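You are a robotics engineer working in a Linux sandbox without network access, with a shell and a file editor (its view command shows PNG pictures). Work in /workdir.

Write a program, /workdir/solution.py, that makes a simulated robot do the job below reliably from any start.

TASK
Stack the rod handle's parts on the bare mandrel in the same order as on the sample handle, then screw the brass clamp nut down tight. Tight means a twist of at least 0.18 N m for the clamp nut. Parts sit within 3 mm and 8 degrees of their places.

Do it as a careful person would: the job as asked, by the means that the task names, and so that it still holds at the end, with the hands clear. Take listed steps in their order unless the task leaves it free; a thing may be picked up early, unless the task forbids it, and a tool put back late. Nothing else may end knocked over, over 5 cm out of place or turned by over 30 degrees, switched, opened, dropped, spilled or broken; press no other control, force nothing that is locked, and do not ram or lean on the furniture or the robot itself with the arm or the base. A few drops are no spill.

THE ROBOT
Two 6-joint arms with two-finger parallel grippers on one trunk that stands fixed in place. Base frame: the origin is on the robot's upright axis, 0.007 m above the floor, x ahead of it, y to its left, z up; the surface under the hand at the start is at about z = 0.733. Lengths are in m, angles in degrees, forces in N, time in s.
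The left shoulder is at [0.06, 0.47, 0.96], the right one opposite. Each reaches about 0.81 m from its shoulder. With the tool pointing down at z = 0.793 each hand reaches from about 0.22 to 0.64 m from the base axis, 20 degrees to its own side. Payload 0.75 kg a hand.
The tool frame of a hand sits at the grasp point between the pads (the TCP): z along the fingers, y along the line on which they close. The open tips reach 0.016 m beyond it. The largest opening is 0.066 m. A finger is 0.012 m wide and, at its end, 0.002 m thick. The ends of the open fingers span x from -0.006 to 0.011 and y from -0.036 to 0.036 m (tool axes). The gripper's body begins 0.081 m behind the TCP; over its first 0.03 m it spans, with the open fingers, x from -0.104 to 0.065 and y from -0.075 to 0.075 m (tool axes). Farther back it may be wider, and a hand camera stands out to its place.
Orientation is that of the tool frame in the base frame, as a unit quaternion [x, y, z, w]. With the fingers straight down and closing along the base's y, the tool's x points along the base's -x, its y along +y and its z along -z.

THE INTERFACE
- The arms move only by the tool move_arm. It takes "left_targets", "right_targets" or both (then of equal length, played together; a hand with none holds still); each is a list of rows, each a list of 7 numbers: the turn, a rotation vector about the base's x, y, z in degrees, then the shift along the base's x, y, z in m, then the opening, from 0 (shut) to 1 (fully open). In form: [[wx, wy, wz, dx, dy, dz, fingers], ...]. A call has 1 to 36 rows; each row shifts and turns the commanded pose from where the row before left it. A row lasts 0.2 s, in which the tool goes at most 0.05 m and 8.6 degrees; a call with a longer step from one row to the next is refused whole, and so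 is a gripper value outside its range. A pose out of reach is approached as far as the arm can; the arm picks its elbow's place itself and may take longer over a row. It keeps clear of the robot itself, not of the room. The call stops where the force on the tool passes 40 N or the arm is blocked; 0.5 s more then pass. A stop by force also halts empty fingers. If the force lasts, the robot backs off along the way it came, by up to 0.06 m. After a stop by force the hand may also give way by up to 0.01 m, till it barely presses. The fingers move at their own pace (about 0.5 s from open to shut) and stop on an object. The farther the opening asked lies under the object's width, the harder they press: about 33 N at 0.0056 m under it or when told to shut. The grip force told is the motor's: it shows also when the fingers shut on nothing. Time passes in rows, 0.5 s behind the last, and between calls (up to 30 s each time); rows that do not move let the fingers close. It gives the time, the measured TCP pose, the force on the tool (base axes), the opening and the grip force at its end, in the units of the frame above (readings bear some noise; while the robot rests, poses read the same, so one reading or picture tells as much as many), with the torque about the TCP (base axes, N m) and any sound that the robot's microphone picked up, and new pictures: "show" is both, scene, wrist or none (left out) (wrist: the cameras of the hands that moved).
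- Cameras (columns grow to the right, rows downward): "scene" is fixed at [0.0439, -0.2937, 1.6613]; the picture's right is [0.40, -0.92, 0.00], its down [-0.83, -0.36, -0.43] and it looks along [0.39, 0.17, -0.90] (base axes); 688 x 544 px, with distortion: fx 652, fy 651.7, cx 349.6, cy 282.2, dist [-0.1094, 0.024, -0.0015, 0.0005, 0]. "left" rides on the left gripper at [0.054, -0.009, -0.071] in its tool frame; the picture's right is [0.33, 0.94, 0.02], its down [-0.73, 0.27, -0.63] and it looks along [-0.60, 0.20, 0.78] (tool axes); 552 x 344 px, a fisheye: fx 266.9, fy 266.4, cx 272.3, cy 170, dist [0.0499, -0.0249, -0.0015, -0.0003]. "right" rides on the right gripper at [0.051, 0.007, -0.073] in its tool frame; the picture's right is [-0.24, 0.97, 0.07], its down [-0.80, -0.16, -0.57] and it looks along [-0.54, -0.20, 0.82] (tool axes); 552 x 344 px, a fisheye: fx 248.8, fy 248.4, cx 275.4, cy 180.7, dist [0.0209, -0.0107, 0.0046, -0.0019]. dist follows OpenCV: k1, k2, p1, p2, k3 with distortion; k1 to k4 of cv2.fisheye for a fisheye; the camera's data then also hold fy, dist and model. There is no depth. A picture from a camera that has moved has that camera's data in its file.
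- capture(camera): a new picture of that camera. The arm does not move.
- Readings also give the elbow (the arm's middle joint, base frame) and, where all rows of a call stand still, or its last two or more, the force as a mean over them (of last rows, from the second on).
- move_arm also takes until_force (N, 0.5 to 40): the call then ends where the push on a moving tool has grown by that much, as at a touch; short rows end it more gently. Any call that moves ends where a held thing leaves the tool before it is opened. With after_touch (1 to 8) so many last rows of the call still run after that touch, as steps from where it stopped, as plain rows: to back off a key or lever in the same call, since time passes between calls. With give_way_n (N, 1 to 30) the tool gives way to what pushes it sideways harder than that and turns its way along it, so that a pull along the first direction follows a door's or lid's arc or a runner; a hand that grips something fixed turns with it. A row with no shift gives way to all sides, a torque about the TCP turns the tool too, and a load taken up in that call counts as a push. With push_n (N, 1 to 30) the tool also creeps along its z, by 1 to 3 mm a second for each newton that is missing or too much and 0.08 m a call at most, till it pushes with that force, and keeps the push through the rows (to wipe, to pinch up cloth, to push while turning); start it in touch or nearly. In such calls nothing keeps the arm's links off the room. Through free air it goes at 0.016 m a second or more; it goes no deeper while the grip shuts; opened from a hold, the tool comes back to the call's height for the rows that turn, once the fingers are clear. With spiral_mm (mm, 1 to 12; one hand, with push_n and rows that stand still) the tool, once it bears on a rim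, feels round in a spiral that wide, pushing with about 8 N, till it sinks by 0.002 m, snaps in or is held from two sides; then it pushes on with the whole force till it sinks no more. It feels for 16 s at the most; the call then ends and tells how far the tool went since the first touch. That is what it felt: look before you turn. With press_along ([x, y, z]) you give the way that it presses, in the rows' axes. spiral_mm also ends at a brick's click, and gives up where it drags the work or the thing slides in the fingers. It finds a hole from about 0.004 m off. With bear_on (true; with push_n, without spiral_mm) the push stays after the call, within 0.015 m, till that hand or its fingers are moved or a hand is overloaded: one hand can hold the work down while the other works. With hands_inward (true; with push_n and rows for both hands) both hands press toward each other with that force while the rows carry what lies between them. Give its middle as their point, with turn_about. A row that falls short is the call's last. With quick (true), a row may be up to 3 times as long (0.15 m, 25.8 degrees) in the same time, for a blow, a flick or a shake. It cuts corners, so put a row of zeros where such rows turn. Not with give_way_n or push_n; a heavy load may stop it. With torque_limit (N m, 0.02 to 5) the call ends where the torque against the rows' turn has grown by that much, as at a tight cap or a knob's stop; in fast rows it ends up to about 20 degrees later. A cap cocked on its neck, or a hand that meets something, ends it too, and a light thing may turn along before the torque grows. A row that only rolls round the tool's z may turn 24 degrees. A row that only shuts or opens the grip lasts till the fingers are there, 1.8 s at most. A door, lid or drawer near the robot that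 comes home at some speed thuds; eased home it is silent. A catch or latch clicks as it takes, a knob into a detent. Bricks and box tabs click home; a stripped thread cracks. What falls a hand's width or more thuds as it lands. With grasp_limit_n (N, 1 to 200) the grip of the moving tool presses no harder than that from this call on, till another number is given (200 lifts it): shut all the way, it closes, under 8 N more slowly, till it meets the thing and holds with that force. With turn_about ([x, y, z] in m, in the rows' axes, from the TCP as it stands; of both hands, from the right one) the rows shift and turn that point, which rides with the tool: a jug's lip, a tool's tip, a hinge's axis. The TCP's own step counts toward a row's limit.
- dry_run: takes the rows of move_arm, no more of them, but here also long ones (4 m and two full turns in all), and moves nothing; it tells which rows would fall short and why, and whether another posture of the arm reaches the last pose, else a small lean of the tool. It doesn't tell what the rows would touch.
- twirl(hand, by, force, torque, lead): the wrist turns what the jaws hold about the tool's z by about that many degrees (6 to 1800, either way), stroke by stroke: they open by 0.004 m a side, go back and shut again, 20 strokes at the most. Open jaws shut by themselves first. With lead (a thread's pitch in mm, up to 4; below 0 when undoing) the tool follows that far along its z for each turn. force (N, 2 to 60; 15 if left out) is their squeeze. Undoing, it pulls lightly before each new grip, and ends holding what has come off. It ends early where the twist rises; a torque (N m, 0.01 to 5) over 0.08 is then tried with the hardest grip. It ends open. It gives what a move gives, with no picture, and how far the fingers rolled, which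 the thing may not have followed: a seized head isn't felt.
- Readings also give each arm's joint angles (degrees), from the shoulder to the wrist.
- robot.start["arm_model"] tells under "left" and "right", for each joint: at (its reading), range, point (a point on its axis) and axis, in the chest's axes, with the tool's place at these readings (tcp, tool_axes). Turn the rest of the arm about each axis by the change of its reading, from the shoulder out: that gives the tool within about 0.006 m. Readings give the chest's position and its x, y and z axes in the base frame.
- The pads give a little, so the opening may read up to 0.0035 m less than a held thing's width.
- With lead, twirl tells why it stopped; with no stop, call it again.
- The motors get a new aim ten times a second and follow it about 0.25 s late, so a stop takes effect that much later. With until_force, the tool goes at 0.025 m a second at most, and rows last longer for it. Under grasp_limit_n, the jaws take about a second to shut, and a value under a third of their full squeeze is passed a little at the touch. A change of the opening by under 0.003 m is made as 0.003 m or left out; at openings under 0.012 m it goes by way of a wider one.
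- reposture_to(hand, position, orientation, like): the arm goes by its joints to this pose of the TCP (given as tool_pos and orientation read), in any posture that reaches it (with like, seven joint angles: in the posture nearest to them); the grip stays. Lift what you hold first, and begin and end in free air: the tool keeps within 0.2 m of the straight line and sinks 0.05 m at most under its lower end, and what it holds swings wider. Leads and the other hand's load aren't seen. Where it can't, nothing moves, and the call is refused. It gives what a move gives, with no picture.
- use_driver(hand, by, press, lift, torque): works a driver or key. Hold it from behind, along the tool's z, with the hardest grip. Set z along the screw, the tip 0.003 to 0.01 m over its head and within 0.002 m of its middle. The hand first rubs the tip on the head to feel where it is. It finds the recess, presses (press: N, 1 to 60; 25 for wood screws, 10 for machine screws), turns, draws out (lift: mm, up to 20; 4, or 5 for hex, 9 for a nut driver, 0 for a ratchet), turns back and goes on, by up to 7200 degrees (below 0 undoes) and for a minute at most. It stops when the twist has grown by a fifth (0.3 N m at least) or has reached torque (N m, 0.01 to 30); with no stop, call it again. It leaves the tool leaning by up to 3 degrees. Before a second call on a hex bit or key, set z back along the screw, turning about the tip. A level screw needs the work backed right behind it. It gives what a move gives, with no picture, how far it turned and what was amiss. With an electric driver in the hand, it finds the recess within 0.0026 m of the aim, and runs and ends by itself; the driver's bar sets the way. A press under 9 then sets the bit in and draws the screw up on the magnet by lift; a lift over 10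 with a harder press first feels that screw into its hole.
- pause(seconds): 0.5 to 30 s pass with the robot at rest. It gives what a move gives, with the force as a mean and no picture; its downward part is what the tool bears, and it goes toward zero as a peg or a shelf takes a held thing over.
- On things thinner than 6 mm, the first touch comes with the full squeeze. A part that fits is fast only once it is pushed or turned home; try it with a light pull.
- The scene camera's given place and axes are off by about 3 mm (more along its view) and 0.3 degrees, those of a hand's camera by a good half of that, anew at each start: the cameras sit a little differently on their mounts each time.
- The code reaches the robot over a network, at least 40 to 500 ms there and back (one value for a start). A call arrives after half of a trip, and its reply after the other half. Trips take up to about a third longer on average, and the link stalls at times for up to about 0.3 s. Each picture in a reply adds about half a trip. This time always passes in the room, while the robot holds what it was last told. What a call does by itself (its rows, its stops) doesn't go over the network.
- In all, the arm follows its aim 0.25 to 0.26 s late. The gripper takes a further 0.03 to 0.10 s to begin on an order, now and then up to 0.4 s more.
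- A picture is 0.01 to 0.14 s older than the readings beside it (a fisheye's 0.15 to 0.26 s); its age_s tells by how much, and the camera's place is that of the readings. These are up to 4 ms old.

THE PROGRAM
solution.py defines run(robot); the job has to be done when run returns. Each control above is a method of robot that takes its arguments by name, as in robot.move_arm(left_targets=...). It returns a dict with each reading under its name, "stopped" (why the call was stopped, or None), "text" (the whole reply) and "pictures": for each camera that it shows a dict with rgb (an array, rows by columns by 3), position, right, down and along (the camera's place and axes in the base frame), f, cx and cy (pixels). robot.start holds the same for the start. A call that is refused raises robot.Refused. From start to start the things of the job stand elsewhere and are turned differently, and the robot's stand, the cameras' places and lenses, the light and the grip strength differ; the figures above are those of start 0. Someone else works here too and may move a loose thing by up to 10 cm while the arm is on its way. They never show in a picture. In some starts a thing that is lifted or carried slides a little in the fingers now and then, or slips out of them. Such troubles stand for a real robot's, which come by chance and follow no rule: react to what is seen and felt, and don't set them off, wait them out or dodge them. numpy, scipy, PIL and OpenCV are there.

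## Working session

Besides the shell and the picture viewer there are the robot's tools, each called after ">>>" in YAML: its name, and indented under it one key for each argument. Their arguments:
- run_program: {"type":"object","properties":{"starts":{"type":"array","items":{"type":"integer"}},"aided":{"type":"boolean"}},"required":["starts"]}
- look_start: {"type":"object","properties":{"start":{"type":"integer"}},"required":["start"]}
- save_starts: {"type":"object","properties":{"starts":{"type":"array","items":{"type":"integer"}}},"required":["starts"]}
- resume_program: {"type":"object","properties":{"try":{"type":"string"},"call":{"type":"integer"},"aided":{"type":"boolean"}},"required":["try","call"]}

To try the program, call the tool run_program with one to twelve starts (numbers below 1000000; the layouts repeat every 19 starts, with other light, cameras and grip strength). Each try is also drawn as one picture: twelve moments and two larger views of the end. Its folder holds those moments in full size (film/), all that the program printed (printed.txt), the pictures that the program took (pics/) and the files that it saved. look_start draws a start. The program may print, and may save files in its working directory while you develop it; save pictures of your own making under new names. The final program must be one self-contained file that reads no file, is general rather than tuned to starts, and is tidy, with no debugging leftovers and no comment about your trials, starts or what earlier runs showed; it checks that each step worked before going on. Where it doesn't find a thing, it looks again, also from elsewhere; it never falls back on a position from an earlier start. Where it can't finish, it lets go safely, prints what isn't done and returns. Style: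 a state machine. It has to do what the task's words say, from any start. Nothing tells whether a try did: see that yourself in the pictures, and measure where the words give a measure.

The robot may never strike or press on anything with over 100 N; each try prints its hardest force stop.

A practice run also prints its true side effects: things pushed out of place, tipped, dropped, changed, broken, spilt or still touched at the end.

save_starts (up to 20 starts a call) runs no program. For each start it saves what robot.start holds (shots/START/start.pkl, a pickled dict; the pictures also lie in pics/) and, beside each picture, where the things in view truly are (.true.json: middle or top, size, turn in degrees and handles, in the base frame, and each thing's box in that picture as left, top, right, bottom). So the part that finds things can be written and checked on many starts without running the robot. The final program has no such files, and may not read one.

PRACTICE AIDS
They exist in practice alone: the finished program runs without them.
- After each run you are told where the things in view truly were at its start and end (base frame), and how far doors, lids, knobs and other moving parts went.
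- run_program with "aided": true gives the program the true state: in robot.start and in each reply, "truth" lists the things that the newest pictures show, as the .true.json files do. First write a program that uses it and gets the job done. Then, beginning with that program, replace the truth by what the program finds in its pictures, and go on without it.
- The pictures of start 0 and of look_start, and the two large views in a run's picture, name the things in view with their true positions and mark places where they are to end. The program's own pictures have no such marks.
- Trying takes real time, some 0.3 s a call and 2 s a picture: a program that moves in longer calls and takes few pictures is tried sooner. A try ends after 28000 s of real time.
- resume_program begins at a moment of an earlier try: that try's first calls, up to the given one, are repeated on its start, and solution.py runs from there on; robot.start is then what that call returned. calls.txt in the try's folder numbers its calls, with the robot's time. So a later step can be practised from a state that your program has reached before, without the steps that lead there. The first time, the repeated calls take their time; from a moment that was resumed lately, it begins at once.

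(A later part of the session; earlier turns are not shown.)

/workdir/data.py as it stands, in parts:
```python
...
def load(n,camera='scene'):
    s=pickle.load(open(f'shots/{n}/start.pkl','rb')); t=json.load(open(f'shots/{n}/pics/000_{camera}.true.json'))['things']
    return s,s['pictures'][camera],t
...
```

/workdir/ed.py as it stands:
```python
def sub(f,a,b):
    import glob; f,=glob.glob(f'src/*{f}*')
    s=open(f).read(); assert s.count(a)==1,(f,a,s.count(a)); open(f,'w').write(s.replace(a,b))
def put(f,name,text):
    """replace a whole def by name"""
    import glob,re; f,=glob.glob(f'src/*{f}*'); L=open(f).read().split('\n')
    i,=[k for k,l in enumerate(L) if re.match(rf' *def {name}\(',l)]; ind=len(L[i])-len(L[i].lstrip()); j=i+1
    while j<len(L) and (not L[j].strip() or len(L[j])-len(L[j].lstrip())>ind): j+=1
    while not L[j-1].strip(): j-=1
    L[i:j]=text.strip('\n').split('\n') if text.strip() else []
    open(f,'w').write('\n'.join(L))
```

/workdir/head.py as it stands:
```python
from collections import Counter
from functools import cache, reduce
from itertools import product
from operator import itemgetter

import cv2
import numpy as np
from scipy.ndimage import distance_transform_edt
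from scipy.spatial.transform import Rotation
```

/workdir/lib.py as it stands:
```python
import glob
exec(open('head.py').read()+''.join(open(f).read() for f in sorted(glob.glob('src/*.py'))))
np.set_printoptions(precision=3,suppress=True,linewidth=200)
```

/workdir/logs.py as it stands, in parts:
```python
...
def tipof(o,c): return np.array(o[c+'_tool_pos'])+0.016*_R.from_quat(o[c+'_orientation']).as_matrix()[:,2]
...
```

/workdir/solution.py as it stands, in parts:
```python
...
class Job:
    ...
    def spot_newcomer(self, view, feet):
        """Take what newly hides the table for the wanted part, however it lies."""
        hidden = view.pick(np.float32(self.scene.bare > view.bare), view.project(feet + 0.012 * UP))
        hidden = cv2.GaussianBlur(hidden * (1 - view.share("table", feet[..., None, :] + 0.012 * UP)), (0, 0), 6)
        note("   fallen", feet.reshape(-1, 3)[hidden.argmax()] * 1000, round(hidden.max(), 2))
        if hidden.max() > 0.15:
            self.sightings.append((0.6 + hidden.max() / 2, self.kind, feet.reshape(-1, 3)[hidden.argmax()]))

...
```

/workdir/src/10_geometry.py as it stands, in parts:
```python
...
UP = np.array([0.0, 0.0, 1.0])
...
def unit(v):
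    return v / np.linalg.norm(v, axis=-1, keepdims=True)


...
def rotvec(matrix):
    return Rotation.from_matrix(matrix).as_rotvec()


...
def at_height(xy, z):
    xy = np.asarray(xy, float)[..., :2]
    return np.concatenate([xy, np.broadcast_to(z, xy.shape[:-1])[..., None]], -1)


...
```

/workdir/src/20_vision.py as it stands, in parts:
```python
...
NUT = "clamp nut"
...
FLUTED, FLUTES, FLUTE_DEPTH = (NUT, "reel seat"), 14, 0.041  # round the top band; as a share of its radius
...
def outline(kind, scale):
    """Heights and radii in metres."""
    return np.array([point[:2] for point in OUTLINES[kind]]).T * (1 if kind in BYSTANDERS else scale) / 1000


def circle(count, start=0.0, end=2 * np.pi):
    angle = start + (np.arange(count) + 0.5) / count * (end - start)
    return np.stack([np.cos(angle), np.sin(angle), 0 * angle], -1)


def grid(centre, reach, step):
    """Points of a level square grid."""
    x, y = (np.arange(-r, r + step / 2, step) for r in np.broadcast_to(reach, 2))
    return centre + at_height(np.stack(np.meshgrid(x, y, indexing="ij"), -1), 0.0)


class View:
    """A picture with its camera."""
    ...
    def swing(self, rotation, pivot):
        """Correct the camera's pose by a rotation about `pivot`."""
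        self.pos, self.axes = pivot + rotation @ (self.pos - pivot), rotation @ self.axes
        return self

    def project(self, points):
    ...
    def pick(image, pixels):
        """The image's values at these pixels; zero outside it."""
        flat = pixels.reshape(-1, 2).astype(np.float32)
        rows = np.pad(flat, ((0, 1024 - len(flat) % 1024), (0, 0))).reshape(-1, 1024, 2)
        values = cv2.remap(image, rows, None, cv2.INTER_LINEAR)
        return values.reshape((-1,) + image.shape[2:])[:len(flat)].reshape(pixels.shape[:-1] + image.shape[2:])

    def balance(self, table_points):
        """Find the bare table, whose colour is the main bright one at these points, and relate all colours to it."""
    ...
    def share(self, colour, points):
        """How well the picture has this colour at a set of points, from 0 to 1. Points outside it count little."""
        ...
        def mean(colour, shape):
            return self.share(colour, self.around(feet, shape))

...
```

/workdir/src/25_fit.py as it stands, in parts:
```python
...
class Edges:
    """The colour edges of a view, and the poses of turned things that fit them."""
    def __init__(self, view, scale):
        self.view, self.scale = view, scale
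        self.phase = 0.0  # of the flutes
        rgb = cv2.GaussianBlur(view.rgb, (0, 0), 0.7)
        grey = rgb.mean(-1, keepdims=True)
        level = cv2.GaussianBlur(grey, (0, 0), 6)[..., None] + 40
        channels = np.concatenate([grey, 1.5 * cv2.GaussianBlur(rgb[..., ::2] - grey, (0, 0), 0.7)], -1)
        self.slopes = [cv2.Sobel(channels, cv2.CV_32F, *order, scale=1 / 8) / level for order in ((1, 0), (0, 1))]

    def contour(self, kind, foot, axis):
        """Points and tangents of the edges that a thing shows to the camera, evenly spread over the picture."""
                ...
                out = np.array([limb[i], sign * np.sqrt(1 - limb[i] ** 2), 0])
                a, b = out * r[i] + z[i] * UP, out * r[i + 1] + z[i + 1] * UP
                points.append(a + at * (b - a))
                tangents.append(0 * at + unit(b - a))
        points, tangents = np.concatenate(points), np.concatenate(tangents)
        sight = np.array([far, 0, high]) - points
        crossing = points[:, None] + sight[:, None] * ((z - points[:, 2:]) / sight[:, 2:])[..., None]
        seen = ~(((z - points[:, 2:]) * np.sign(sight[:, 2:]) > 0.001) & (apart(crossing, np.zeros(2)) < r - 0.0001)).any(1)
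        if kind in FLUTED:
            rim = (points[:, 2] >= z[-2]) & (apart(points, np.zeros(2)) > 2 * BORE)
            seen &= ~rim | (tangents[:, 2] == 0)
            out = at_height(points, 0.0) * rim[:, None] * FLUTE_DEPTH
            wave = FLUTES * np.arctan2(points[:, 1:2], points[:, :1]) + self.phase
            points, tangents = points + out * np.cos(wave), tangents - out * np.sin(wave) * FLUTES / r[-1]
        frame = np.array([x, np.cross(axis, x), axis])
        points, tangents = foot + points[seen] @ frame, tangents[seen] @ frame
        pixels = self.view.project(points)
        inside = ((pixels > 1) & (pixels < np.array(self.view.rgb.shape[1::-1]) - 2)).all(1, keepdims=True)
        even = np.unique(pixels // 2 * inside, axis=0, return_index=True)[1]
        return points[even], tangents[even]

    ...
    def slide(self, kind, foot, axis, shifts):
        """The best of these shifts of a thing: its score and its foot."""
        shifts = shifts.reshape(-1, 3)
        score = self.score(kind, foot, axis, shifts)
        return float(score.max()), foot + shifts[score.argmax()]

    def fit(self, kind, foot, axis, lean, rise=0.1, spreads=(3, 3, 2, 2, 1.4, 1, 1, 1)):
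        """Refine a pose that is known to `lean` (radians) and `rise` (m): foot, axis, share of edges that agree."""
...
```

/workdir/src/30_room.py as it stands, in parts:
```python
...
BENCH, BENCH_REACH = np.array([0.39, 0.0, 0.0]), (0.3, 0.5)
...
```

```bash
cd /workdir && cat exp.py | head -50; cat > fn2.py <<'E'
from lib import *
import pickle,logs
out=pickle.load(open('fn1.pkl','rb'))
snaps=pickle.load(open('runs/048_start73/snaps.pkl','rb'))
print([k for k in snaps if 940<k[0]<1000])
s=snaps[[k for k in snaps if k[0]>=952][0]]
print(type(s), list(s)[:50] if isinstance(s,dict) else None)
E
export OMP_NUM_THREADS=1; python fn2.py
```

```text
import copy,builtins
def _print(*a):
    note(*[str(x)[:90] for x in a]); builtins.print(len(R.log)-1,*[str(x)[:70] for x in a])
def snap(job): return copy.deepcopy({k:v for k,v in vars(job).items() if k not in('robot','arms','room','worker','hand','scene','allowance')}|{'belief':job.allowance.learnt if hasattr(job,'allowance') else None,'arms':{s:{k:v for k,v in vars(a).items() if k not in('robot','reply')} for s,a in job.arms.items()},'worker':getattr(job,'worker',job.hand).side,'hand':job.hand.side})
def run(robot):
    global R,print
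    R=Rec(robot); print=_print; snaps={}
    resumed='STATE' in globals()
    if resumed:
        for s in ('left','right'): robot.start.setdefault('pictures',{}).setdefault(s,{'position':np.zeros(3),'rgb':np.zeros((8,8,3),np.uint8)})
    job=Job(R); state=job.survey; job.setbacks=globals().get('START_SETBACKS',14)
    if resumed:
        for s,a in STATE.pop('arms').items(): vars(job.arms[s]).update(a)
        job.worker,job.hand=job.arms[STATE.pop('worker')],job.arms[STATE.pop('hand')]; STATE.pop('setbacks'); vars(job).update(STATE); job.allowance=Allowance(); job.allowance.belief=job.allowance.learnt=STATE['belief']; state=getattr(job,FIRST); job.scene=type('V',(),{'bare':np.zeros((544,688),np.uint8)}); job.axis=UP if job.axis[2]==1 else job.axis
    try:
        while state and job.setbacks<PATIENCE+4 and len(R.log)<globals().get('MAX_CALLS',1800):
            snaps[len(R.log)-1,state.__name__]=snap(job)
            try: state=state()
            except Exception as trouble:
                if not isinstance(trouble,Setback): import traceback; builtins.print('EXC',traceback.format_exc()[-420:]); job.setbacks+=8
                print("Setback:",trouble); job.setbacks+=1; state=job.recover
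        job.report()
    finally:
        R.save(); pickle.dump(snaps,open('snaps.pkl','wb'))
[(947, 'thread'), (948, 'recover'), (950, 'survey'), (952, 'choose'), (952, 'examine'), (954, 'choose_righting'), (954, 'approach'), (958, 'grasp'), (962, 'recover'), (964, 'survey'), (966, 'choose'), (966, 'examine'), (967, 'recover'), (969, 'survey'), (971, 'choose'), (971, 'search'), (978, 'choose'), (978, 'examine'), (980, 'choose_righting'), (980, 'approach'), (982, 'recover'), (984, 'survey'), (986, 'choose'), (986, 'examine'), (988, 'recover'), (990, 'survey'), (992, 'choose'), (992, 'search')]
<class 'dict'> ['table', 'scale', 'order', 'stacked', 'kind', 'sightings', 'misses', 'things', 'sure', 'grasp_way', 'tried', 'upset', 'axis', 'moved', 'setbacks', 'tight', 'sample', 'stand', 'tip', 'seated', 'nut_start', 'plumb', 'way', 'rod', 'stand_to_tip', 'soles', 'stray', 'chosen', 'target', 'held', 'seat', 'belief', 'arms', 'worker', 'hand']
```

```bash
cd /workdir && cat > fn2.py <<'E'
from lib import *
import pickle,logs
def note(*a,**k): pass
out=pickle.load(open('fn1.pkl','rb'))
snaps=pickle.load(open('runs/048_start73/snaps.pkl','rb'))
s=snaps[(952,'examine')]
scale=s['scale']; level=s['arms']['right']['level']; print(np.degrees(rotvec(level)), s['table'])
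h=outline(NUT,scale)[0][-1]
tiles=[]
near={953:[2.6,20.7,-124.6],954:[2.3,1.3,-49],956:[.2,-6.5,-103.5],957:[-1,-1.3,-40],962:None,967:[0,21,-123],979:[15.5,12,-108],980:[.7,.6,-49.6],982:[-5.1,2.7,-103.9],988:[27.6,32.8,-138.9]}
for i,n in near.items():
    o=out[i]; pos=logs.tipof(o,'right')
    view=View(o['pictures']['right']).swing(level,pos)
    place=pos+np.array(n)/1000 if n else pos+[0,0,-.003]
    view.balance(grid(at_height(place,s['table']),0.08,0.004))
    e=Edges(view,scale); res=[]
    for nearer in (0,0.04,-0.04,0.08,-0.08):
      for lean in ([0,0],[.07,0],[-.07,0],[0,.07],[0,-.07]):
        axis=unit(np.array([*lean,-1.]))
        foot=place+h*UP
        start=foot+nearer*(view.pos-foot); slid=[]
        for e.phase in np.arange(10)*np.pi/5:
            slid.append((*e.slide(NUT,start,axis,grid(np.zeros(3),0.006,0.0005)),e.phase))
        sc,start,e.phase=max(slid,key=first)
        f,a,ag=e.fit(NUT,start,axis,lean=0.1)
        res.append((ag,sc,nearer,lean,f,a,e.phase))
    res.sort(key=first,reverse=True)
    ag,sc,nearer,lean,f,a,e.phase=res[0]
    print(i,round(ag,2),round(sc,2),nearer,lean,((f-h*UP-pos)*1000).round(1),round((f[2]-h-s['table'])*1000),np.degrees(a[:2]).round(1),[round(r[0],2) for r in res][::3])
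    pts=view.project(e.contour(NUT,f,a)[0]); c=pts.mean(0); r=max(np.ptp(pts,axis=0))*0.7
    M=np.array([[150/r,0,150-c[0]*150/r],[0,150/r,150-c[1]*150/r]])
    im=cv2.warpAffine(np.ascontiguousarray(o['pictures']['right']['rgb'][...,::-1]),M,(300,300),flags=cv2.INTER_CUBIC)
    for p in pts@M[:,:2].T+M[:,2]: cv2.circle(im,tuple(int(round(x)) for x in p),1,(0,0,255),-1)
    cv2.putText(im,str(i),(5,15),0,.5,(0,0,0)); tiles.append(im)
cv2.imwrite('v/a.png',np.vstack([np.hstack(tiles[:5]),np.hstack(tiles[5:])]))
E
export OMP_NUM_THREADS=1; time python fn2.py
```

```text
[-0.163  3.035  0.013] 0.7395090037530305
953 0.83 0.63 -0.04 [0.07, 0] [   2.6   21.  -121.9] -12 [-1.3 -0.2] [0.83, 0.79, 0.76, 0.73, 0.69, 0.65, 0.6, 0.39, 0.29]
954 0.92 0.68 -0.04 [0, 0] [  1.9   1.4 -46.5] -8 [-2.  -1.1] [0.92, 0.83, 0.67, 0.59, 0.49, 0.46, 0.42, 0.41, 0.36]
956 0.88 0.67 0 [0, -0.07] [   0.4   -6.1 -103.2] -12 [-1.3 -3.9] [0.88, 0.86, 0.85, 0.79, 0.55, 0.47, 0.42, 0.37, 0.28]
957 0.84 0.6 -0.08 [-0.07, 0] [ -1.7  -1.4 -37.4] -12 [-0.6 -4. ] [0.84, 0.7, 0.57, 0.5, 0.45, 0.43, 0.4, 0.35, 0.34]
962 0.72 0.73 0 [0, -0.07] [-2.3 -5.9  2. ] -7 [-0.3 -2.9] [0.72, 0.67, 0.62, 0.61, 0.6, 0.57, 0.5, 0.49, 0.42]
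967 0.9 0.62 -0.08 [-0.07, 0] [   1.   21. -121.] -11 [-3.5  1. ] [0.9, 0.88, 0.84, 0.83, 0.79, 0.75, 0.61, 0.52, 0.46]
979 0.97 0.74 -0.04 [-0.07, 0] [  15.8   14.1 -104.1] -9 [-6.4 -1. ] [0.97, 0.97, 0.97, 0.96, 0.94, 0.91, 0.84, 0.64, 0.39]
980 0.84 0.57 -0.08 [0, -0.07] [  1.4   0.8 -49.4] -11 [-2.1 -0. ] [0.84, 0.84, 0.84, 0.83, 0.83, 0.75, 0.75, 0.75, 0.71]
982 0.82 0.71 0.04 [0, 0.07] [ -3.8   2.5 -99.7] -8 [-0.9  2.2] [0.82, 0.81, 0.76, 0.66, 0.53, 0.47, 0.42, 0.35, 0.31]
988 0.87 0.66 0 [-0.07, 0] [  29.4   33.2 -140.1] -16 [-2.8  1.3] [0.87, 0.83, 0.82, 0.77, 0.66, 0.6, 0.51, 0.44, 0.36]
real	0m30.774s
user	0m30.430s
sys	0m0.093s
```

View /workdir/v/a.png

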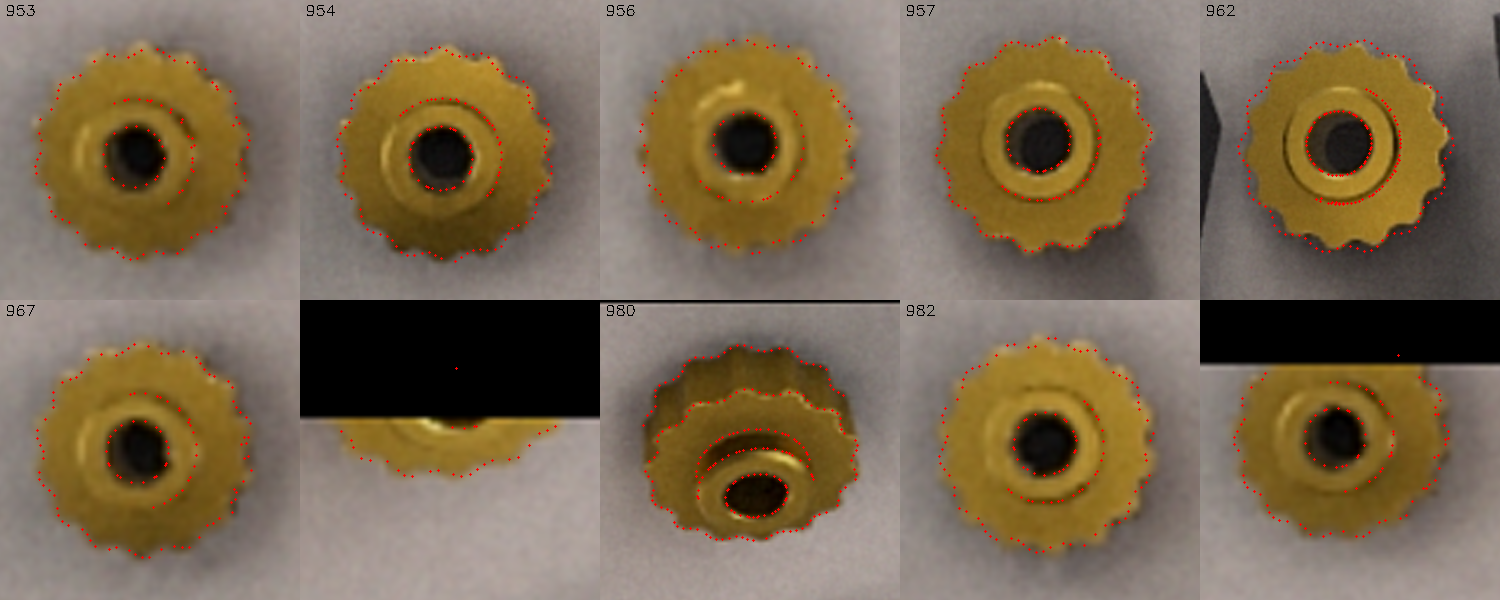

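```bash
cd /workdir && cp -r src src_bak13 && cat > e72.py <<'E'
from ed import *
sub('fit','''        if kind in FLUTED:
            rim =''','''        frame = np.array([x, np.cross(axis, x), axis])
        if kind in FLUTED:
            rim =''')
sub('fit','''            wave = FLUTES * np.arctan2(points[:, 1:2], points[:, :1]) + self.phase
''','''            wave = FLUTES * (np.arctan2(points[:, 1:2], points[:, :1]) - np.arctan2(*frame[1::-1].sum(1))) + self.phase
''')
sub('fit','''        frame = np.array([x, np.cross(axis, x), axis])
        points, tangents = foot''','''        points, tangents = foot''')
sub('fit','self.phase = 0.0  # of the flutes','self.phase = 0.0  # of the flutes, from the diagonal of the base frame')
E
python e72.py; export OMP_NUM_THREADS=1; python fn2.py
```

```text
[-0.163  3.035  0.013] 0.7395090037530305
953 0.83 0.66 0 [-0.07, 0] [   2.9   20.6 -120.3] -11 [-4.1  1.4] [0.83, 0.82, 0.82, 0.82, 0.81, 0.8, 0.78, 0.78, 0.76]
954 0.93 0.69 0.04 [-0.07, 0] [  1.9   1.5 -47.4] -9 [-2.6 -0.8] [0.93, 0.92, 0.92, 0.92, 0.92, 0.91, 0.91, 0.9, 0.87]
956 0.89 0.7 0 [0.07, 0] [   0.3   -6.3 -103.2] -12 [-0.3 -1.2] [0.89, 0.88, 0.88, 0.88, 0.87, 0.87, 0.87, 0.86, 0.86]
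957 0.86 0.65 0.08 [0, 0] [ -1.7  -1.4 -37.6] -12 [-0.8 -3.5] [0.86, 0.8, 0.79, 0.76, 0.64, 0.63, 0.61, 0.6, 0.57]
962 0.89 0.69 0 [-0.07, 0] [-2.5 -5.9 -2.7] -11 [-2.3 -1.4] [0.89, 0.88, 0.88, 0.87, 0.86, 0.73, 0.6, 0.54, 0.52]
967 0.89 0.65 -0.04 [-0.07, 0] [   1.    21.1 -121.4] -11 [-3.2  1.2] [0.89, 0.88, 0.87, 0.87, 0.86, 0.85, 0.82, 0.8, 0.58]
979 0.97 0.75 0 [0, 0.07] [  18.3    9.8 -110.5] -16 [-1.   7.3] [0.97, 0.97, 0.97, 0.96, 0.96, 0.96, 0.96, 0.94, 0.94]
980 0.87 0.54 -0.08 [-0.07, 0] [  1.4   0.8 -49.4] -11 [-2.1  0.1] [0.87, 0.87, 0.85, 0.85, 0.85, 0.84, 0.84, 0.73, 0.66]
982 0.85 0.69 0.08 [0, 0.07] [ -3.9   2.5 -99.4] -8 [-1.4  1.9] [0.85, 0.82, 0.82, 0.82, 0.81, 0.81, 0.81, 0.8, 0.76]
988 0.85 0.61 0.08 [-0.07, 0] [  29.2   33.5 -141.4] -17 [-2.2  0.3] [0.85, 0.84, 0.83, 0.82, 0.82, 0.82, 0.81, 0.67, 0.65]
```

```bash
cd /workdir && grep -n "BENCH" src/30_room.py | head -3; cat > fn3.py <<'E'
from lib import *
import pickle,logs
out=pickle.load(open('fn1.pkl','rb'))
table=0.7395; prev=None; tiles=[]
for i in (952,966,971,986,992):
    view=View(out[i]['pictures']['scene']); feet=grid(BENCH+table*UP,BENCH_REACH,0.002)
    view.balance(grid(BENCH+table*UP,(0.15,0.25),0.01))
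    if prev is not None:
        raw=view.pick(np.float32(prev.bare>view.bare),view.project(feet+0.012*UP))*(1-view.share('table',feet[...,None,:]+0.012*UP))
        for lim in (1,0.42,0.40):
            hidden=cv2.GaussianBlur(raw*(abs(feet[...,1])<lim),(0,0),6)
            print(i,lim,feet.reshape(-1,3)[hidden.argmax()],round(hidden.max(),2))
        im=np.ascontiguousarray(out[i]['pictures']['scene']['rgb'][...,::-1]).copy(); im[prev.bare>view.bare]=(0,0,255); tiles.append(im)
    prev=view
cv2.imwrite('v/a.png',np.hstack(tiles[:2]))
E
export OMP_NUM_THREADS=1; python fn3.py
```

```text
6:BENCH, BENCH_REACH = np.array([0.39, 0.0, 0.0]), (0.3, 0.5)
37:        self.cells = grid(BENCH + table * UP, BENCH_REACH, CELL)
966 1 [ 0.544 -0.424  0.74 ] 0.21
966 0.42 [ 0.538 -0.416  0.74 ] 0.1
966 0.4 [ 0.466 -0.394  0.74 ] 0.06
971 1 [ 0.302 -0.426  0.74 ] 0.23
971 0.42 [ 0.322 -0.41   0.74 ] 0.17
971 0.4 [ 0.384 -0.392  0.74 ] 0.16
986 1 [ 0.548 -0.42   0.74 ] 0.2
986 0.42 [ 0.544 -0.414  0.74 ] 0.14
986 0.4 [ 0.478 -0.392  0.74 ] 0.09
992 1 [ 0.302 -0.424  0.74 ] 0.16
992 0.42 [ 0.308 -0.414  0.74 ] 0.09
992 0.4 [ 0.38 -0.39  0.74] 0.06
```

View /workdir/v/a.png

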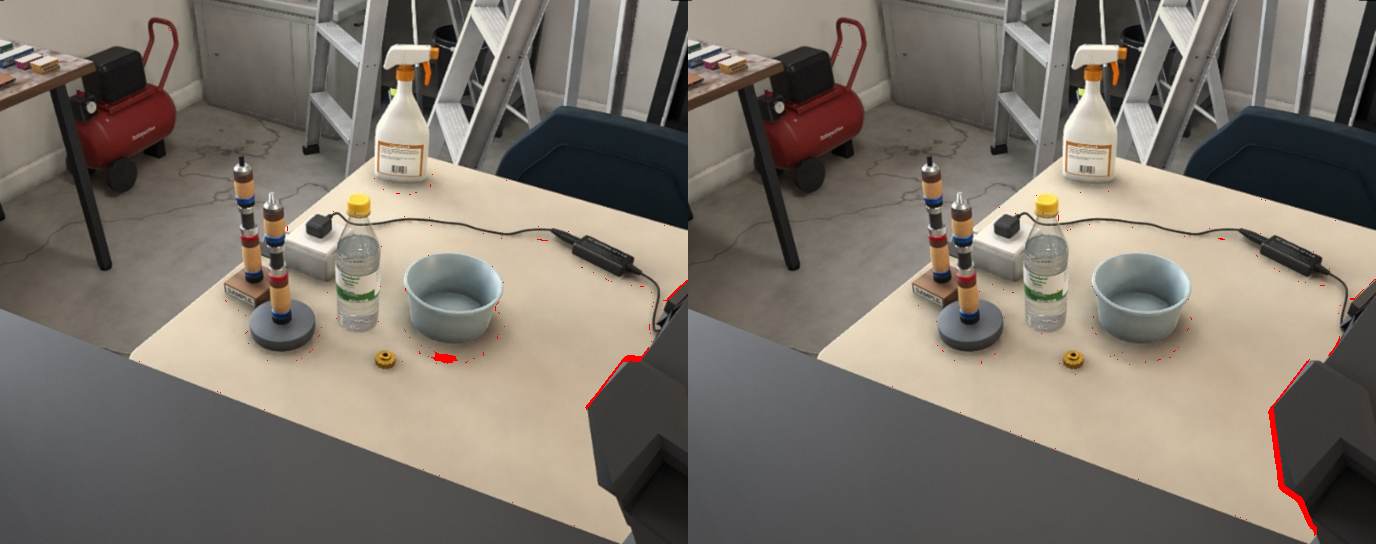

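```bash
cd /workdir && cat > e73.py <<'E'
from ed import *
sub('job','''        """Take what newly hides the table for the wanted part, however it lies."""
        hidden = view.pick(np.float32(self.scene.bare > view.bare), view.project(feet + 0.012 * UP))
''','''        """Take what newly hides the table between the parked arms for the wanted part, however it lies."""
        hidden = view.pick(np.float32(self.scene.bare > view.bare), view.project(feet + 0.012 * UP)) * (abs(feet[..., 1]) < 0.37)
''')
E
python e73.py && python mkfinal.py && python -m py_compile solution.py && cp solution.py final_v2.py && grep -n -i -E "open\(|pickle|truth|note\(|start [0-9]|trial" solution.py; head -12 solution.py; cat smoke.py | head -20
```

```text
1676 lines 90537 bytes; longest 155
from collections import Counter
from functools import cache, reduce
from itertools import product
from operator import itemgetter

import cv2
import numpy as np
from scipy.ndimage import distance_transform_edt
from scipy.spatial.transform import Rotation

# ---------------------------------------------------------------- geometry

import sys,os,numpy as np
from logs import exact
L=exact(sys.argv[1]); G={}; exec(open('solution.py').read(),G); os.makedirs('/tmp/sm',exist_ok=True); os.chdir('/tmp/sm'); open('notes.txt','w')
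class Fake:
    start=L[0][2]; i=0
    class Refused(Exception): pass
    def __getattr__(s,n):
        def f(**k):
            s.i+=1; m,kk,o=L[s.i]
            if m!=n or set(k)!=set(kk): print('diverged',s.i); os._exit(0)
            return o
        return f
G['run'](Fake())
```

>>> run_program:
  starts: [110,111,112,113,114,115,116,117,118,119,120,121]
  aided: false

```text
start 110: the program ran to its end; ended at 1585 s after 906 calls; force stops 0; side effects: none; picture: runs/049_start110/film.png
truly, at the start (base frame, m): mandrel stand middle [0.295, -0.025, 0.852], turned 104.0 degrees; butt ring middle [0.339, -0.3, 0.744], turned 17.0 degrees; trim ring middle [0.217, 0.001, 0.741], turned 170.0 degrees; long cork grip middle [0.223, -0.086, 0.76], turned 59.0 degrees; burl ring middle [0.381, -0.167, 0.743], turned 91.0 degrees; trim ring middle [0.381, -0.025, 0.741], turned 77.0 degrees; rod reel seat middle [0.284, -0.172, 0.766], turned 111.0 degrees; trim ring middle [0.323, -0.241, 0.741], turned -166.0 degrees; short cork grip middle [0.322, 0.155, 0.75], turned -121.0 degrees; burl ring middle [0.284, 0.081, 0.743], turned -83.0 degrees; winding check middle [0.438, 0.048, 0.742], turned -78.0 degrees; clamp nut middle [0.355, -0.089, 0.745], turned 158.0 degrees; sample rod handle middle [0.386, 0.111, 0.854], turned -94.0 degrees; lid middle [0.505, -0.045, 0.947], turned -114.0 degrees; spooler plug middle [0.523, 0.066, 0.799], turned -94.0 degrees; water bottle middle [0.505, -0.045, 0.844], turned -114.0 degrees
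truly, at the end (base frame, m): mandrel stand middle [0.293, -0.018, 0.852], turned 89.0 degrees; butt ring middle [0.293, -0.018, 0.765], turned 10.0 degrees; trim ring middle [0.292, -0.018, 0.904], turned 32.0 degrees; long cork grip middle [0.292, -0.018, 0.802], turned 114.0 degrees; burl ring middle [0.293, -0.018, 0.83], turned 109.0 degrees; trim ring middle [0.293, -0.018, 0.84], turned 76.0 degrees; rod reel seat middle [0.293, -0.018, 0.872], turned 97.0 degrees; trim ring middle [0.293, -0.018, 0.775], turned 149.0 degrees; short cork grip middle [0.293, -0.018, 0.92], turned 124.0 degrees; burl ring middle [0.293, -0.018, 0.938], turned 149.0 degrees; winding check middle [0.293, -0.018, 0.949], turned 13.0 degrees; clamp nut middle [0.293, -0.018, 0.961], turned -39.0 degrees; motor shaft middle [0.462, -0.656, 0.821], turned to -0.0 degrees (shut 0.0, open 360.0); power switch middle [0.508, -0.514, 0.84], turned to 12.0 degrees (shut -12.0, open 12.0); take-up spool middle [0.443, -0.699, 0.821], turned -24.0 degrees; jog button middle [0.509, -0.512, 0.813], slid to -0.0 (shut 0.0, open 0.004)
truly, parts that move: power switch turns from -12 (shut) to 12 (open) degrees: 12 at the start, 12 to 12 on the way, 12 at the end; motor shaft turns from 0 (shut) to 360 (open) degrees: -0 at the start, -0 to -0 on the way, -0 at the end; jog button slides from 0 (shut) to 4 (open) mm: -0 at the start, -0 to -0 on the way, -0 at the end; speed dial turns from 0 (shut) to 240 (open) degrees: 0 at the start, 0 to 0 on the way, 0 at the end; run switch turns from -22 (shut) to 22 (open) degrees: -22 at the start, -22 to -22 on the way, -22 at the end
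Setback: the long cork is not where it was
The nut took a twist of 0.27 N m.
Done: the handle is stacked and the nut is tight.

start 111: the program ran to its end; ended at 1949 s after 1152 calls; force stops 0; side effects: none; picture: runs/049_start111/film.png
truly, at the start (base frame, m): mandrel stand middle [0.402, 0.064, 0.85], turned 85.0 degrees; butt ring middle [0.269, -0.092, 0.737], turned -86.0 degrees; trim ring middle [0.294, 0.08, 0.734], turned -100.0 degrees; long cork grip middle [0.389, -0.055, 0.754], turned 115.0 degrees; burl ring middle [0.237, -0.131, 0.736], turned -174.0 degrees; trim ring middle [0.248, 0.05, 0.734], turned 156.0 degrees; rod reel seat middle [0.375, -0.172, 0.76], turned 75.0 degrees; trim ring middle [0.242, -0.204, 0.734], turned -121.0 degrees; short cork grip middle [0.274, 0.166, 0.743], turned 171.0 degrees; burl ring middle [0.36, 0.221, 0.736], turned -115.0 degrees; winding check middle [0.296, -0.008, 0.735], turned -44.0 degrees; clamp nut middle [0.313, -0.136, 0.738], turned 36.0 degrees; sample rod handle middle [0.468, 0.153, 0.851], turned -100.0 degrees; water bottle middle [0.469, -0.029, 0.837], turned -88.0 degrees; spooler plug middle [0.581, 0.093, 0.792], turned -96.0 degrees; soaking tub middle [0.538, -0.154, 0.766], turned -96.0 degrees
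truly, at the end (base frame, m): mandrel stand middle [0.404, 0.066, 0.85], turned 79.0 degrees; butt ring middle [0.403, 0.066, 0.759], turned 95.0 degrees; trim ring middle [0.404, 0.066, 0.77], turned 152.0 degrees; long cork grip middle [0.404, 0.066, 0.797], turned -111.0 degrees; burl ring middle [0.404, 0.066, 0.939], turned 41.0 degrees; trim ring middle [0.404, 0.066, 0.837], turned -146.0 degrees; rod reel seat middle [0.404, 0.066, 0.87], turned 109.0 degrees; trim ring middle [0.404, 0.066, 0.903], turned 179.0 degrees; short cork grip middle [0.404, 0.066, 0.92], turned 89.0 degrees; burl ring middle [0.404, 0.067, 0.827], turned -15.0 degrees; winding check middle [0.404, 0.066, 0.95], turned -2.0 degrees; clamp nut middle [0.404, 0.066, 0.962], turned -57.0 degrees; take-up spool middle [0.462, -0.667, 0.814], turned -27.0 degrees; motor shaft middle [0.483, -0.625, 0.814], turned to -0.0 degrees (shut 0.0, open 360.0); power switch middle [0.537, -0.485, 0.833], turned to 12.0 degrees (shut -12.0, open 12.0); jog button middle [0.538, -0.484, 0.806], slid to -0.0 (shut 0.0, open 0.004)
truly, parts that move: power switch turns from -12 (shut) to 12 (open) degrees: 12 at the start, 12 to 12 on the way, 12 at the end; jog button slides from 0 (shut) to 4 (open) mm: -0 at the start, -0 to -0 on the way, -0 at the end; speed dial turns from 0 (shut) to 240 (open) degrees: 0 at the start, 0 to 0 on the way, 0 at the end; run switch turns from -22 (shut) to 22 (open) degrees: -22 at the start, -22 to -22 on the way, -22 at the end; motor shaft turns from 0 (shut) to 360 (open) degrees: -0 at the start, -0 to -0 on the way, -0 at the end
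Setback: the stand is not where it was
Setback: the stand is not where it was
Setback: the stand is not where it was
Setback: the fingers do not get round the long cork
Setback: the fingers do not get round the long cork
Setback: the fingers do not get round the long cork
Setback: the long cork is not where it was
Setback: the burl ring was not caught
Setback: the blue ring is not where it was
Setback: the blue ring is not in sight
Setback: the blue ring is not in sight
Setback: the blue ring is not in sight
The nut took a twist of 0.29 N m.
Done: the handle is stacked and the nut is tight.

start 112: the program ran to its end; ended at 1546 s after 814 calls; force stops 0; side effects: none; picture: runs/049_start112/film.png
truly, at the start (base frame, m): mandrel stand middle [0.45, -0.062, 0.853], turned -11.0 degrees; butt ring middle [0.264, -0.241, 0.747], turned 17.0 degrees; trim ring middle [0.385, 0.153, 0.744], turned -124.0 degrees; long cork grip middle [0.337, -0.201, 0.763], turned -30.0 degrees; burl ring middle [0.415, -0.294, 0.746], turned -147.0 degrees; trim ring middle [0.279, -0.133, 0.744], turned 10.0 degrees; rod reel seat middle [0.411, -0.18, 0.768], turned -21.0 degrees; trim ring middle [0.317, -0.021, 0.744], turned 135.0 degrees; short cork grip middle [0.364, 0.063, 0.753], turned 72.0 degrees; burl ring middle [0.265, 0.026, 0.746], turned -37.0 degrees; winding check middle [0.439, -0.239, 0.745], turned 74.0 degrees; clamp nut middle [0.31, -0.081, 0.748], turned 48.0 degrees; sample rod handle middle [0.478, 0.125, 0.854], turned -77.0 degrees; lid middle [0.589, -0.014, 0.951], turned -84.0 degrees; water bottle middle [0.589, -0.014, 0.847], turned -84.0 degrees; spooler plug middle [0.599, 0.073, 0.802], turned -89.0 degrees
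truly, at the end (base frame, m): mandrel stand middle [0.453, -0.058, 0.853], turned -30.0 degrees; butt ring middle [0.454, -0.058, 0.767], turned -103.0 degrees; trim ring middle [0.453, -0.058, 0.904], turned 59.0 degrees; long cork grip middle [0.453, -0.058, 0.804], turned -87.0 degrees; burl ring middle [0.453, -0.058, 0.831], turned -172.0 degrees; trim ring middle [0.453, -0.058, 0.841], turned -167.0 degrees; rod reel seat middle [0.453, -0.058, 0.872], turned -46.0 degrees; trim ring middle [0.453, -0.058, 0.778], turned 105.0 degrees; short cork grip middle [0.453, -0.058, 0.919], turned 36.0 degrees; burl ring middle [0.453, -0.058, 0.937], turned -168.0 degrees; winding check middle [0.453, -0.058, 0.947], turned 73.0 degrees; clamp nut middle [0.453, -0.058, 0.959], turned -119.0 degrees
truly, parts that move: motor shaft turns from 0 (shut) to 360 (open) degrees: -0 at the start, -0 to -0 on the way, -0 at the end; power switch turns from -12 (shut) to 12 (open) degrees: 12 at the start, 12 to 12 on the way, 12 at the end; jog button slides from 0 (shut) to 4 (open) mm: -0 at the start, -0 to -0 on the way, -0 at the end
Setback: the butt ring is not where it was
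Setback: stopped in row 11 (right hand): the held thing left the tool; the commanded pose is now the measured one
The nut took a twist of 0.32 N m.
Done: the handle is stacked and the nut is tight.

start 113: the program ran to its end; ended at 1560 s after 844 calls; force stops 0; side effects: none; picture: runs/049_start113/film.png
truly, at the start (base frame, m): mandrel stand middle [0.38, 0.075, 0.852], turned -116.0 degrees; butt ring middle [0.306, -0.086, 0.738], turned -161.0 degrees; trim ring middle [0.269, 0.238, 0.735], turned -49.0 degrees; long cork grip middle [0.301, -0.14, 0.755], turned 99.0 degrees; burl ring middle [0.227, 0.044, 0.737], turned 156.0 degrees; trim ring middle [0.283, 0.045, 0.735], turned -6.0 degrees; rod reel seat middle [0.242, -0.18, 0.761], turned 62.0 degrees; trim ring middle [0.364, -0.171, 0.735], turned 7.0 degrees; short cork grip middle [0.344, 0.19, 0.744], turned -102.0 degrees; burl ring middle [0.362, -0.042, 0.737], turned 88.0 degrees; winding check middle [0.41, -0.047, 0.736], turned -140.0 degrees; clamp nut middle [0.286, 0.128, 0.738], turned -49.0 degrees; lid middle [0.499, 0.041, 0.941], turned -94.0 degrees; sample rod handle middle [0.425, 0.186, 0.853], turned -94.0 degrees; water bottle middle [0.499, 0.041, 0.837], turned -94.0 degrees; spooler plug middle [0.572, 0.135, 0.793], turned -96.0 degrees
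truly, at the end (base frame, m): mandrel stand middle [0.381, 0.075, 0.852], turned -123.0 degrees; butt ring middle [0.38, 0.075, 0.76], turned 137.0 degrees; trim ring middle [0.381, 0.075, 0.771], turned -72.0 degrees; long cork grip middle [0.381, 0.075, 0.799], turned -63.0 degrees; burl ring middle [0.381, 0.075, 0.942], turned 79.0 degrees; trim ring middle [0.381, 0.075, 0.839], turned 55.0 degrees; rod reel seat middle [0.381, 0.075, 0.873], turned 140.0 degrees; trim ring middle [0.381, 0.075, 0.907], turned -101.0 degrees; short cork grip middle [0.381, 0.075, 0.924], turned -25.0 degrees; burl ring middle [0.381, 0.075, 0.829], turned 36.0 degrees; winding check middle [0.381, 0.075, 0.953], turned -86.0 degrees; clamp nut middle [0.381, 0.075, 0.966], turned 123.0 degrees; take-up spool middle [0.456, -0.624, 0.815], turned -26.0 degrees; motor shaft middle [0.477, -0.582, 0.815], turned to -0.0 degrees (shut 0.0, open 360.0); power switch middle [0.53, -0.443, 0.833], turned to 12.0 degrees (shut -12.0, open 12.0); line guide middle [0.548, -0.601, 0.832], slid to 0.0 (shut -0.05, open 0.036)
truly, parts that move: power switch turns from -12 (shut) to 12 (open) degrees: 12 at the start, 12 to 12 on the way, 12 at the end; motor shaft turns from 0 (shut) to 360 (open) degrees: -0 at the start, -0 to -0 on the way, -0 at the end; line guide slides from -50 (shut) to 36 (open) mm: 0 at the start, 0 to 0 on the way, 0 at the end; jog button slides from 0 (shut) to 4 (open) mm: -0 at the start, -0 to -0 on the way, -0 at the end
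Setback: the fingers do not get round the reel seat
The nut took a twist of 0.32 N m.
Done: the handle is stacked and the nut is tight.

start 114: the program ran to its end; ended at 1618 s after 883 calls; force stops 2, the hardest at 50 N; side effects: none; picture: runs/049_start114/film.png
truly, at the start (base frame, m): mandrel stand middle [0.412, -0.026, 0.845], turned -83.0 degrees; butt ring middle [0.222, -0.181, 0.739], turned -4.0 degrees; trim ring middle [0.259, 0.012, 0.737], turned 38.0 degrees; long cork grip middle [0.342, -0.149, 0.755], turned -107.0 degrees; burl ring middle [0.437, -0.159, 0.738], turned 164.0 degrees; trim ring middle [0.332, -0.299, 0.737], turned 5.0 degrees; rod reel seat middle [0.389, -0.217, 0.761], turned 69.0 degrees; trim ring middle [0.331, -0.247, 0.737], turned -32.0 degrees; short cork grip middle [0.279, 0.068, 0.745], turned 4.0 degrees; burl ring middle [0.269, 0.115, 0.738], turned 107.0 degrees; winding check middle [0.323, 0.004, 0.737], turned -147.0 degrees; clamp nut middle [0.312, -0.053, 0.74], turned -22.0 degrees; sample rod handle middle [0.409, 0.092, 0.847], turned -101.0 degrees; lid middle [0.541, -0.097, 0.943], turned -94.0 degrees; water bottle middle [0.541, -0.097, 0.839], turned -94.0 degrees; spooler plug middle [0.579, 0.017, 0.795], turned -96.0 degrees
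truly, at the end (base frame, m): mandrel stand middle [0.405, -0.024, 0.845], turned -119.0 degrees; butt ring middle [0.405, -0.024, 0.76], turned -116.0 degrees; trim ring middle [0.405, -0.024, 0.896], turned -85.0 degrees; long cork grip middle [0.405, -0.024, 0.796], turned -11.0 degrees; burl ring middle [0.405, -0.024, 0.824], turned -8.0 degrees; trim ring middle [0.405, -0.024, 0.833], turned -67.0 degrees; rod reel seat middle [0.405, -0.024, 0.865], turned -14.0 degrees; trim ring middle [0.405, -0.024, 0.77], turned -80.0 degrees; short cork grip middle [0.405, -0.024, 0.912], turned -108.0 degrees; burl ring middle [0.405, -0.024, 0.93], turned -106.0 degrees; winding check middle [0.405, -0.024, 0.94], turned -58.0 degrees; clamp nut middle [0.405, -0.024, 0.952], turned -151.0 degrees; power switch middle [0.541, -0.562, 0.835], turned to 12.0 degrees (shut -12.0, open 12.0); motor shaft middle [0.488, -0.702, 0.817], turned to -0.0 degrees (shut 0.0, open 360.0); take-up spool middle [0.467, -0.744, 0.817], turned -26.0 degrees; speed dial middle [0.573, -0.571, 0.834], turned to 0.0 degrees (shut 0.0, open 240.0)
truly, parts that move: power switch turns from -12 (shut) to 12 (open) degrees: 12 at the start, 12 to 12 on the way, 12 at the end; line guide slides from -50 (shut) to 36 (open) mm: 0 at the start, 0 to 0 on the way, 0 at the end; speed dial turns from 0 (shut) to 240 (open) degrees: 0 at the start, 0 to 0 on the way, 0 at the end; drag knob turns from 0 (shut) to 240 (open) degrees: 120 at the start, 120 to 120 on the way, 120 at the end; jog button slides from 0 (shut) to 4 (open) mm: -0 at the start, -0 to -0 on the way, -0 at the end; motor shaft turns from 0 (shut) to 360 (open) degrees: -0 at the start, -0 to -0 on the way, -0 at the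 end; run switch turns from -22 (shut) to 22 (open) degrees: -22 at the start, -22 to -22 on the way, -22 at the end
Setback: the butt ring is not where it was
Setback: the butt ring is not where it was
Setback: the butt ring is not where it was
Setback: the burl ring is not where it was
Setback: the burl ring is not in sight
Setback: stopped in row 4 (left hand): the force on the tool passed its limit at 49 N (the readings are from after the stop); the commanded pose is now the measured one
Setback: stopped in row 4 (left hand): the force on the tool passed its limit at 50 N (the readings are from after the stop); the commanded pose is now the measured one
Setback: the burl ring is not where it was
Setback: the burl ring cannot be reached safely
Setback: the burl ring cannot be reached safely
Setback: the burl ring cannot be reached safely
Setback: the burl ring is not where it was
Setback: the burl ring is not where it was
Setback: the burl ring is not in sight
Setback: the burl ring is not where it was
Setback: the burl ring is not where it was
Setback: the burl ring cannot be reached safely
Setback: the clamp nut is not where it was
The nut took a twist of 0.35 N m.
Done: the handle is stacked and the nut is tight.

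start 115: the program ran to its end; ended at 539 s after 155 calls; force stops 0; side effects: none; picture: runs/049_start115/film.png
truly, at the start (base frame, m): mandrel stand middle [0.495, -0.032, 0.851], turned -100.0 degrees; butt ring middle [0.403, -0.186, 0.745], turned 86.0 degrees; trim ring middle [0.416, 0.036, 0.743], turned -79.0 degrees; long cork grip middle [0.374, -0.03, 0.761], turned -119.0 degrees; burl ring middle [0.414, -0.073, 0.744], turned -5.0 degrees; trim ring middle [0.399, -0.286, 0.743], turned -75.0 degrees; rod reel seat middle [0.453, -0.29, 0.767], turned -1.0 degrees; trim ring middle [0.452, -0.131, 0.743], turned 85.0 degrees; short cork grip middle [0.48, 0.049, 0.751], turned -9.0 degrees; burl ring middle [0.457, -0.187, 0.744], turned -167.0 degrees; winding check middle [0.524, -0.181, 0.744], turned -33.0 degrees; clamp nut middle [0.346, -0.112, 0.746], turned -76.0 degrees; sample rod handle middle [0.531, 0.113, 0.853], turned -87.0 degrees; lid middle [0.608, -0.029, 0.949], turned -99.0 degrees; water bottle middle [0.608, -0.029, 0.845], turned -99.0 degrees; spooler plug middle [0.683, 0.055, 0.801], turned -92.0 degrees
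truly, at the end (base frame, m): mandrel stand middle [0.495, -0.032, 0.851], turned -100.0 degrees; butt ring middle [0.403, -0.186, 0.745], turned 86.0 degrees; trim ring middle [0.416, 0.036, 0.743], turned -79.0 degrees; long cork grip middle [0.374, -0.03, 0.761], turned -119.0 degrees; burl ring middle [0.414, -0.073, 0.744], turned -5.0 degrees; trim ring middle [0.399, -0.286, 0.743], turned -75.0 degrees; rod reel seat middle [0.453, -0.29, 0.767], turned -1.0 degrees; trim ring middle [0.452, -0.131, 0.743], turned 85.0 degrees; short cork grip middle [0.48, 0.049, 0.751], turned -9.0 degrees; burl ring middle [0.457, -0.187, 0.744], turned -167.0 degrees; winding check middle [0.524, -0.181, 0.744], turned -33.0 degrees; clamp nut middle [0.346, -0.112, 0.746], turned -76.0 degrees
truly, parts that move: power switch turns from -12 (shut) to 12 (open) degrees: 12 at the start, 12 to 12 on the way, 12 at the end
Setback: the stand is not where it was
Setback: the stand is not where it was
Setback: index -1 is out of bounds for axis 0 with size 0
Setback: index -1 is out of bounds for axis 0 with size 0
Setback: index -1 is out of bounds for axis 0 with size 0
Setback: index -1 is out of bounds for axis 0 with size 0
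Setback: index -1 is out of bounds for axis 0 with size 0
Setback: index -1 is out of bounds for axis 0 with size 0
Setback: index -1 is out of bounds for axis 0 with size 0
Setback: index -1 is out of bounds for axis 0 with size 0
Setback: index -1 is out of bounds for axis 0 with size 0
Setback: index -1 is out of bounds for axis 0 with size 0
Setback: index -1 is out of bounds for axis 0 with size 0
Setback: index -1 is out of bounds for axis 0 with size 0
Setback: index -1 is out of bounds for axis 0 with size 0
Setback: index -1 is out of bounds for axis 0 with size 0
Setback: index -1 is out of bounds for axis 0 with size 0
Setback: index -1 is out of bounds for axis 0 with size 0
Setback: index -1 is out of bounds for axis 0 with size 0
Setback: index -1 is out of bounds for axis 0 with size 0
Setback: index -1 is out of bounds for axis 0 with size 0
Setback: index -1 is out of bounds for axis 0 with size 0
Setback: index -1 is out of bounds for axis 0 with size 0
Setback: index -1 is out of bounds for axis 0 with size 0
Setback: index -1 is out of bounds for axis 0 with size 0
Setback: index -1 is out of bounds for axis 0 with size 0
Setback: index -1 is out of bounds for axis 0 with size 0
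Setback: index -1 is out of bounds for axis 0 with size 0
Setback: index -1 is out of bounds for axis 0 with size 0
Setback: index -1 is out of bounds for axis 0 with size 0
Not done: still to be put on the mandrel: butt ring, blue ring, blue ring, red ring, burl ring, burl ring, long cork, short cork, reel seat, winding check, clamp nut
Not done: the nut is not tight.

start 116: the program ran to its end; ended at 1734 s after 924 calls; force stops 0; side effects: none; picture: runs/049_start116/film.png
truly, at the start (base frame, m): mandrel stand middle [0.291, 0.022, 0.843], turned -55.0 degrees; butt ring middle [0.321, 0.192, 0.737], turned 96.0 degrees; trim ring middle [0.202, -0.009, 0.734], turned 155.0 degrees; long cork grip middle [0.399, -0.223, 0.753], turned 8.0 degrees; burl ring middle [0.346, -0.211, 0.736], turned 38.0 degrees; trim ring middle [0.396, 0.006, 0.734], turned -174.0 degrees; rod reel seat middle [0.342, -0.068, 0.758], turned 106.0 degrees; trim ring middle [0.276, -0.171, 0.734], turned 116.0 degrees; short cork grip middle [0.248, 0.175, 0.742], turned 125.0 degrees; burl ring middle [0.313, -0.129, 0.736], turned -115.0 degrees; winding check middle [0.328, 0.234, 0.735], turned -33.0 degrees; clamp nut middle [0.405, -0.089, 0.737], turned 160.0 degrees; lid middle [0.465, 0.068, 0.94], turned -45.0 degrees; water bottle middle [0.465, 0.068, 0.837], turned -45.0 degrees; sample rod handle middle [0.393, 0.184, 0.845], turned -95.0 degrees; power switch middle [0.577, -0.414, 0.832], turned to 12.0 degrees (shut -12.0, open 12.0)
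truly, at the end (base frame, m): mandrel stand middle [0.29, 0.023, 0.843], turned -65.0 degrees; butt ring middle [0.29, 0.022, 0.757], turned 97.0 degrees; trim ring middle [0.29, 0.022, 0.894], turned 105.0 degrees; long cork grip middle [0.289, 0.023, 0.794], turned 7.0 degrees; burl ring middle [0.289, 0.023, 0.822], turned 115.0 degrees; trim ring middle [0.29, 0.022, 0.831], turned -145.0 degrees; rod reel seat middle [0.289, 0.022, 0.863], turned 81.0 degrees; trim ring middle [0.289, 0.022, 0.767], turned 43.0 degrees; short cork grip middle [0.29, 0.022, 0.91], turned 22.0 degrees; burl ring middle [0.29, 0.022, 0.928], turned -44.0 degrees; winding check middle [0.289, 0.022, 0.938], turned -31.0 degrees; clamp nut middle [0.29, 0.023, 0.95], turned 106.0 degrees; take-up spool middle [0.53, -0.605, 0.814], turned -18.0 degrees; motor shaft middle [0.545, -0.561, 0.814], turned to -0.0 degrees (shut 0.0, open 360.0); power switch middle [0.577, -0.414, 0.832], turned to 12.0 degrees (shut -12.0, open 12.0)
truly, parts that move: power switch turns from -12 (shut) to 12 (open) degrees: 12 at the start, 12 to 12 on the way, 12 at the end; jog button slides from 0 (shut) to 4 (open) mm: -0 at the start, -0 to -0 on the way, -0 at the end; speed dial turns from 0 (shut) to 240 (open) degrees: 0 at the start, 0 to 0 on the way, 0 at the end; run switch turns from -22 (shut) to 22 (open) degrees: -22 at the start, -22 to -22 on the way, -22 at the end; motor shaft turns from 0 (shut) to 360 (open) degrees: -0 at the start, -0 to -0 on the way, -0 at the end; line guide slides from -50 (shut) to 36 (open) mm: 0 at the start, 0 to 0 on the way, 0 at the end
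Setback: the blue ring is not where it was
The nut took a twist of 0.29 N m.
Done: the handle is stacked and the nut is tight.

start 117: the program ran to its end; ended at 2074 s after 1179 calls; force stops 0; side effects: none; picture: runs/049_start117/film.png
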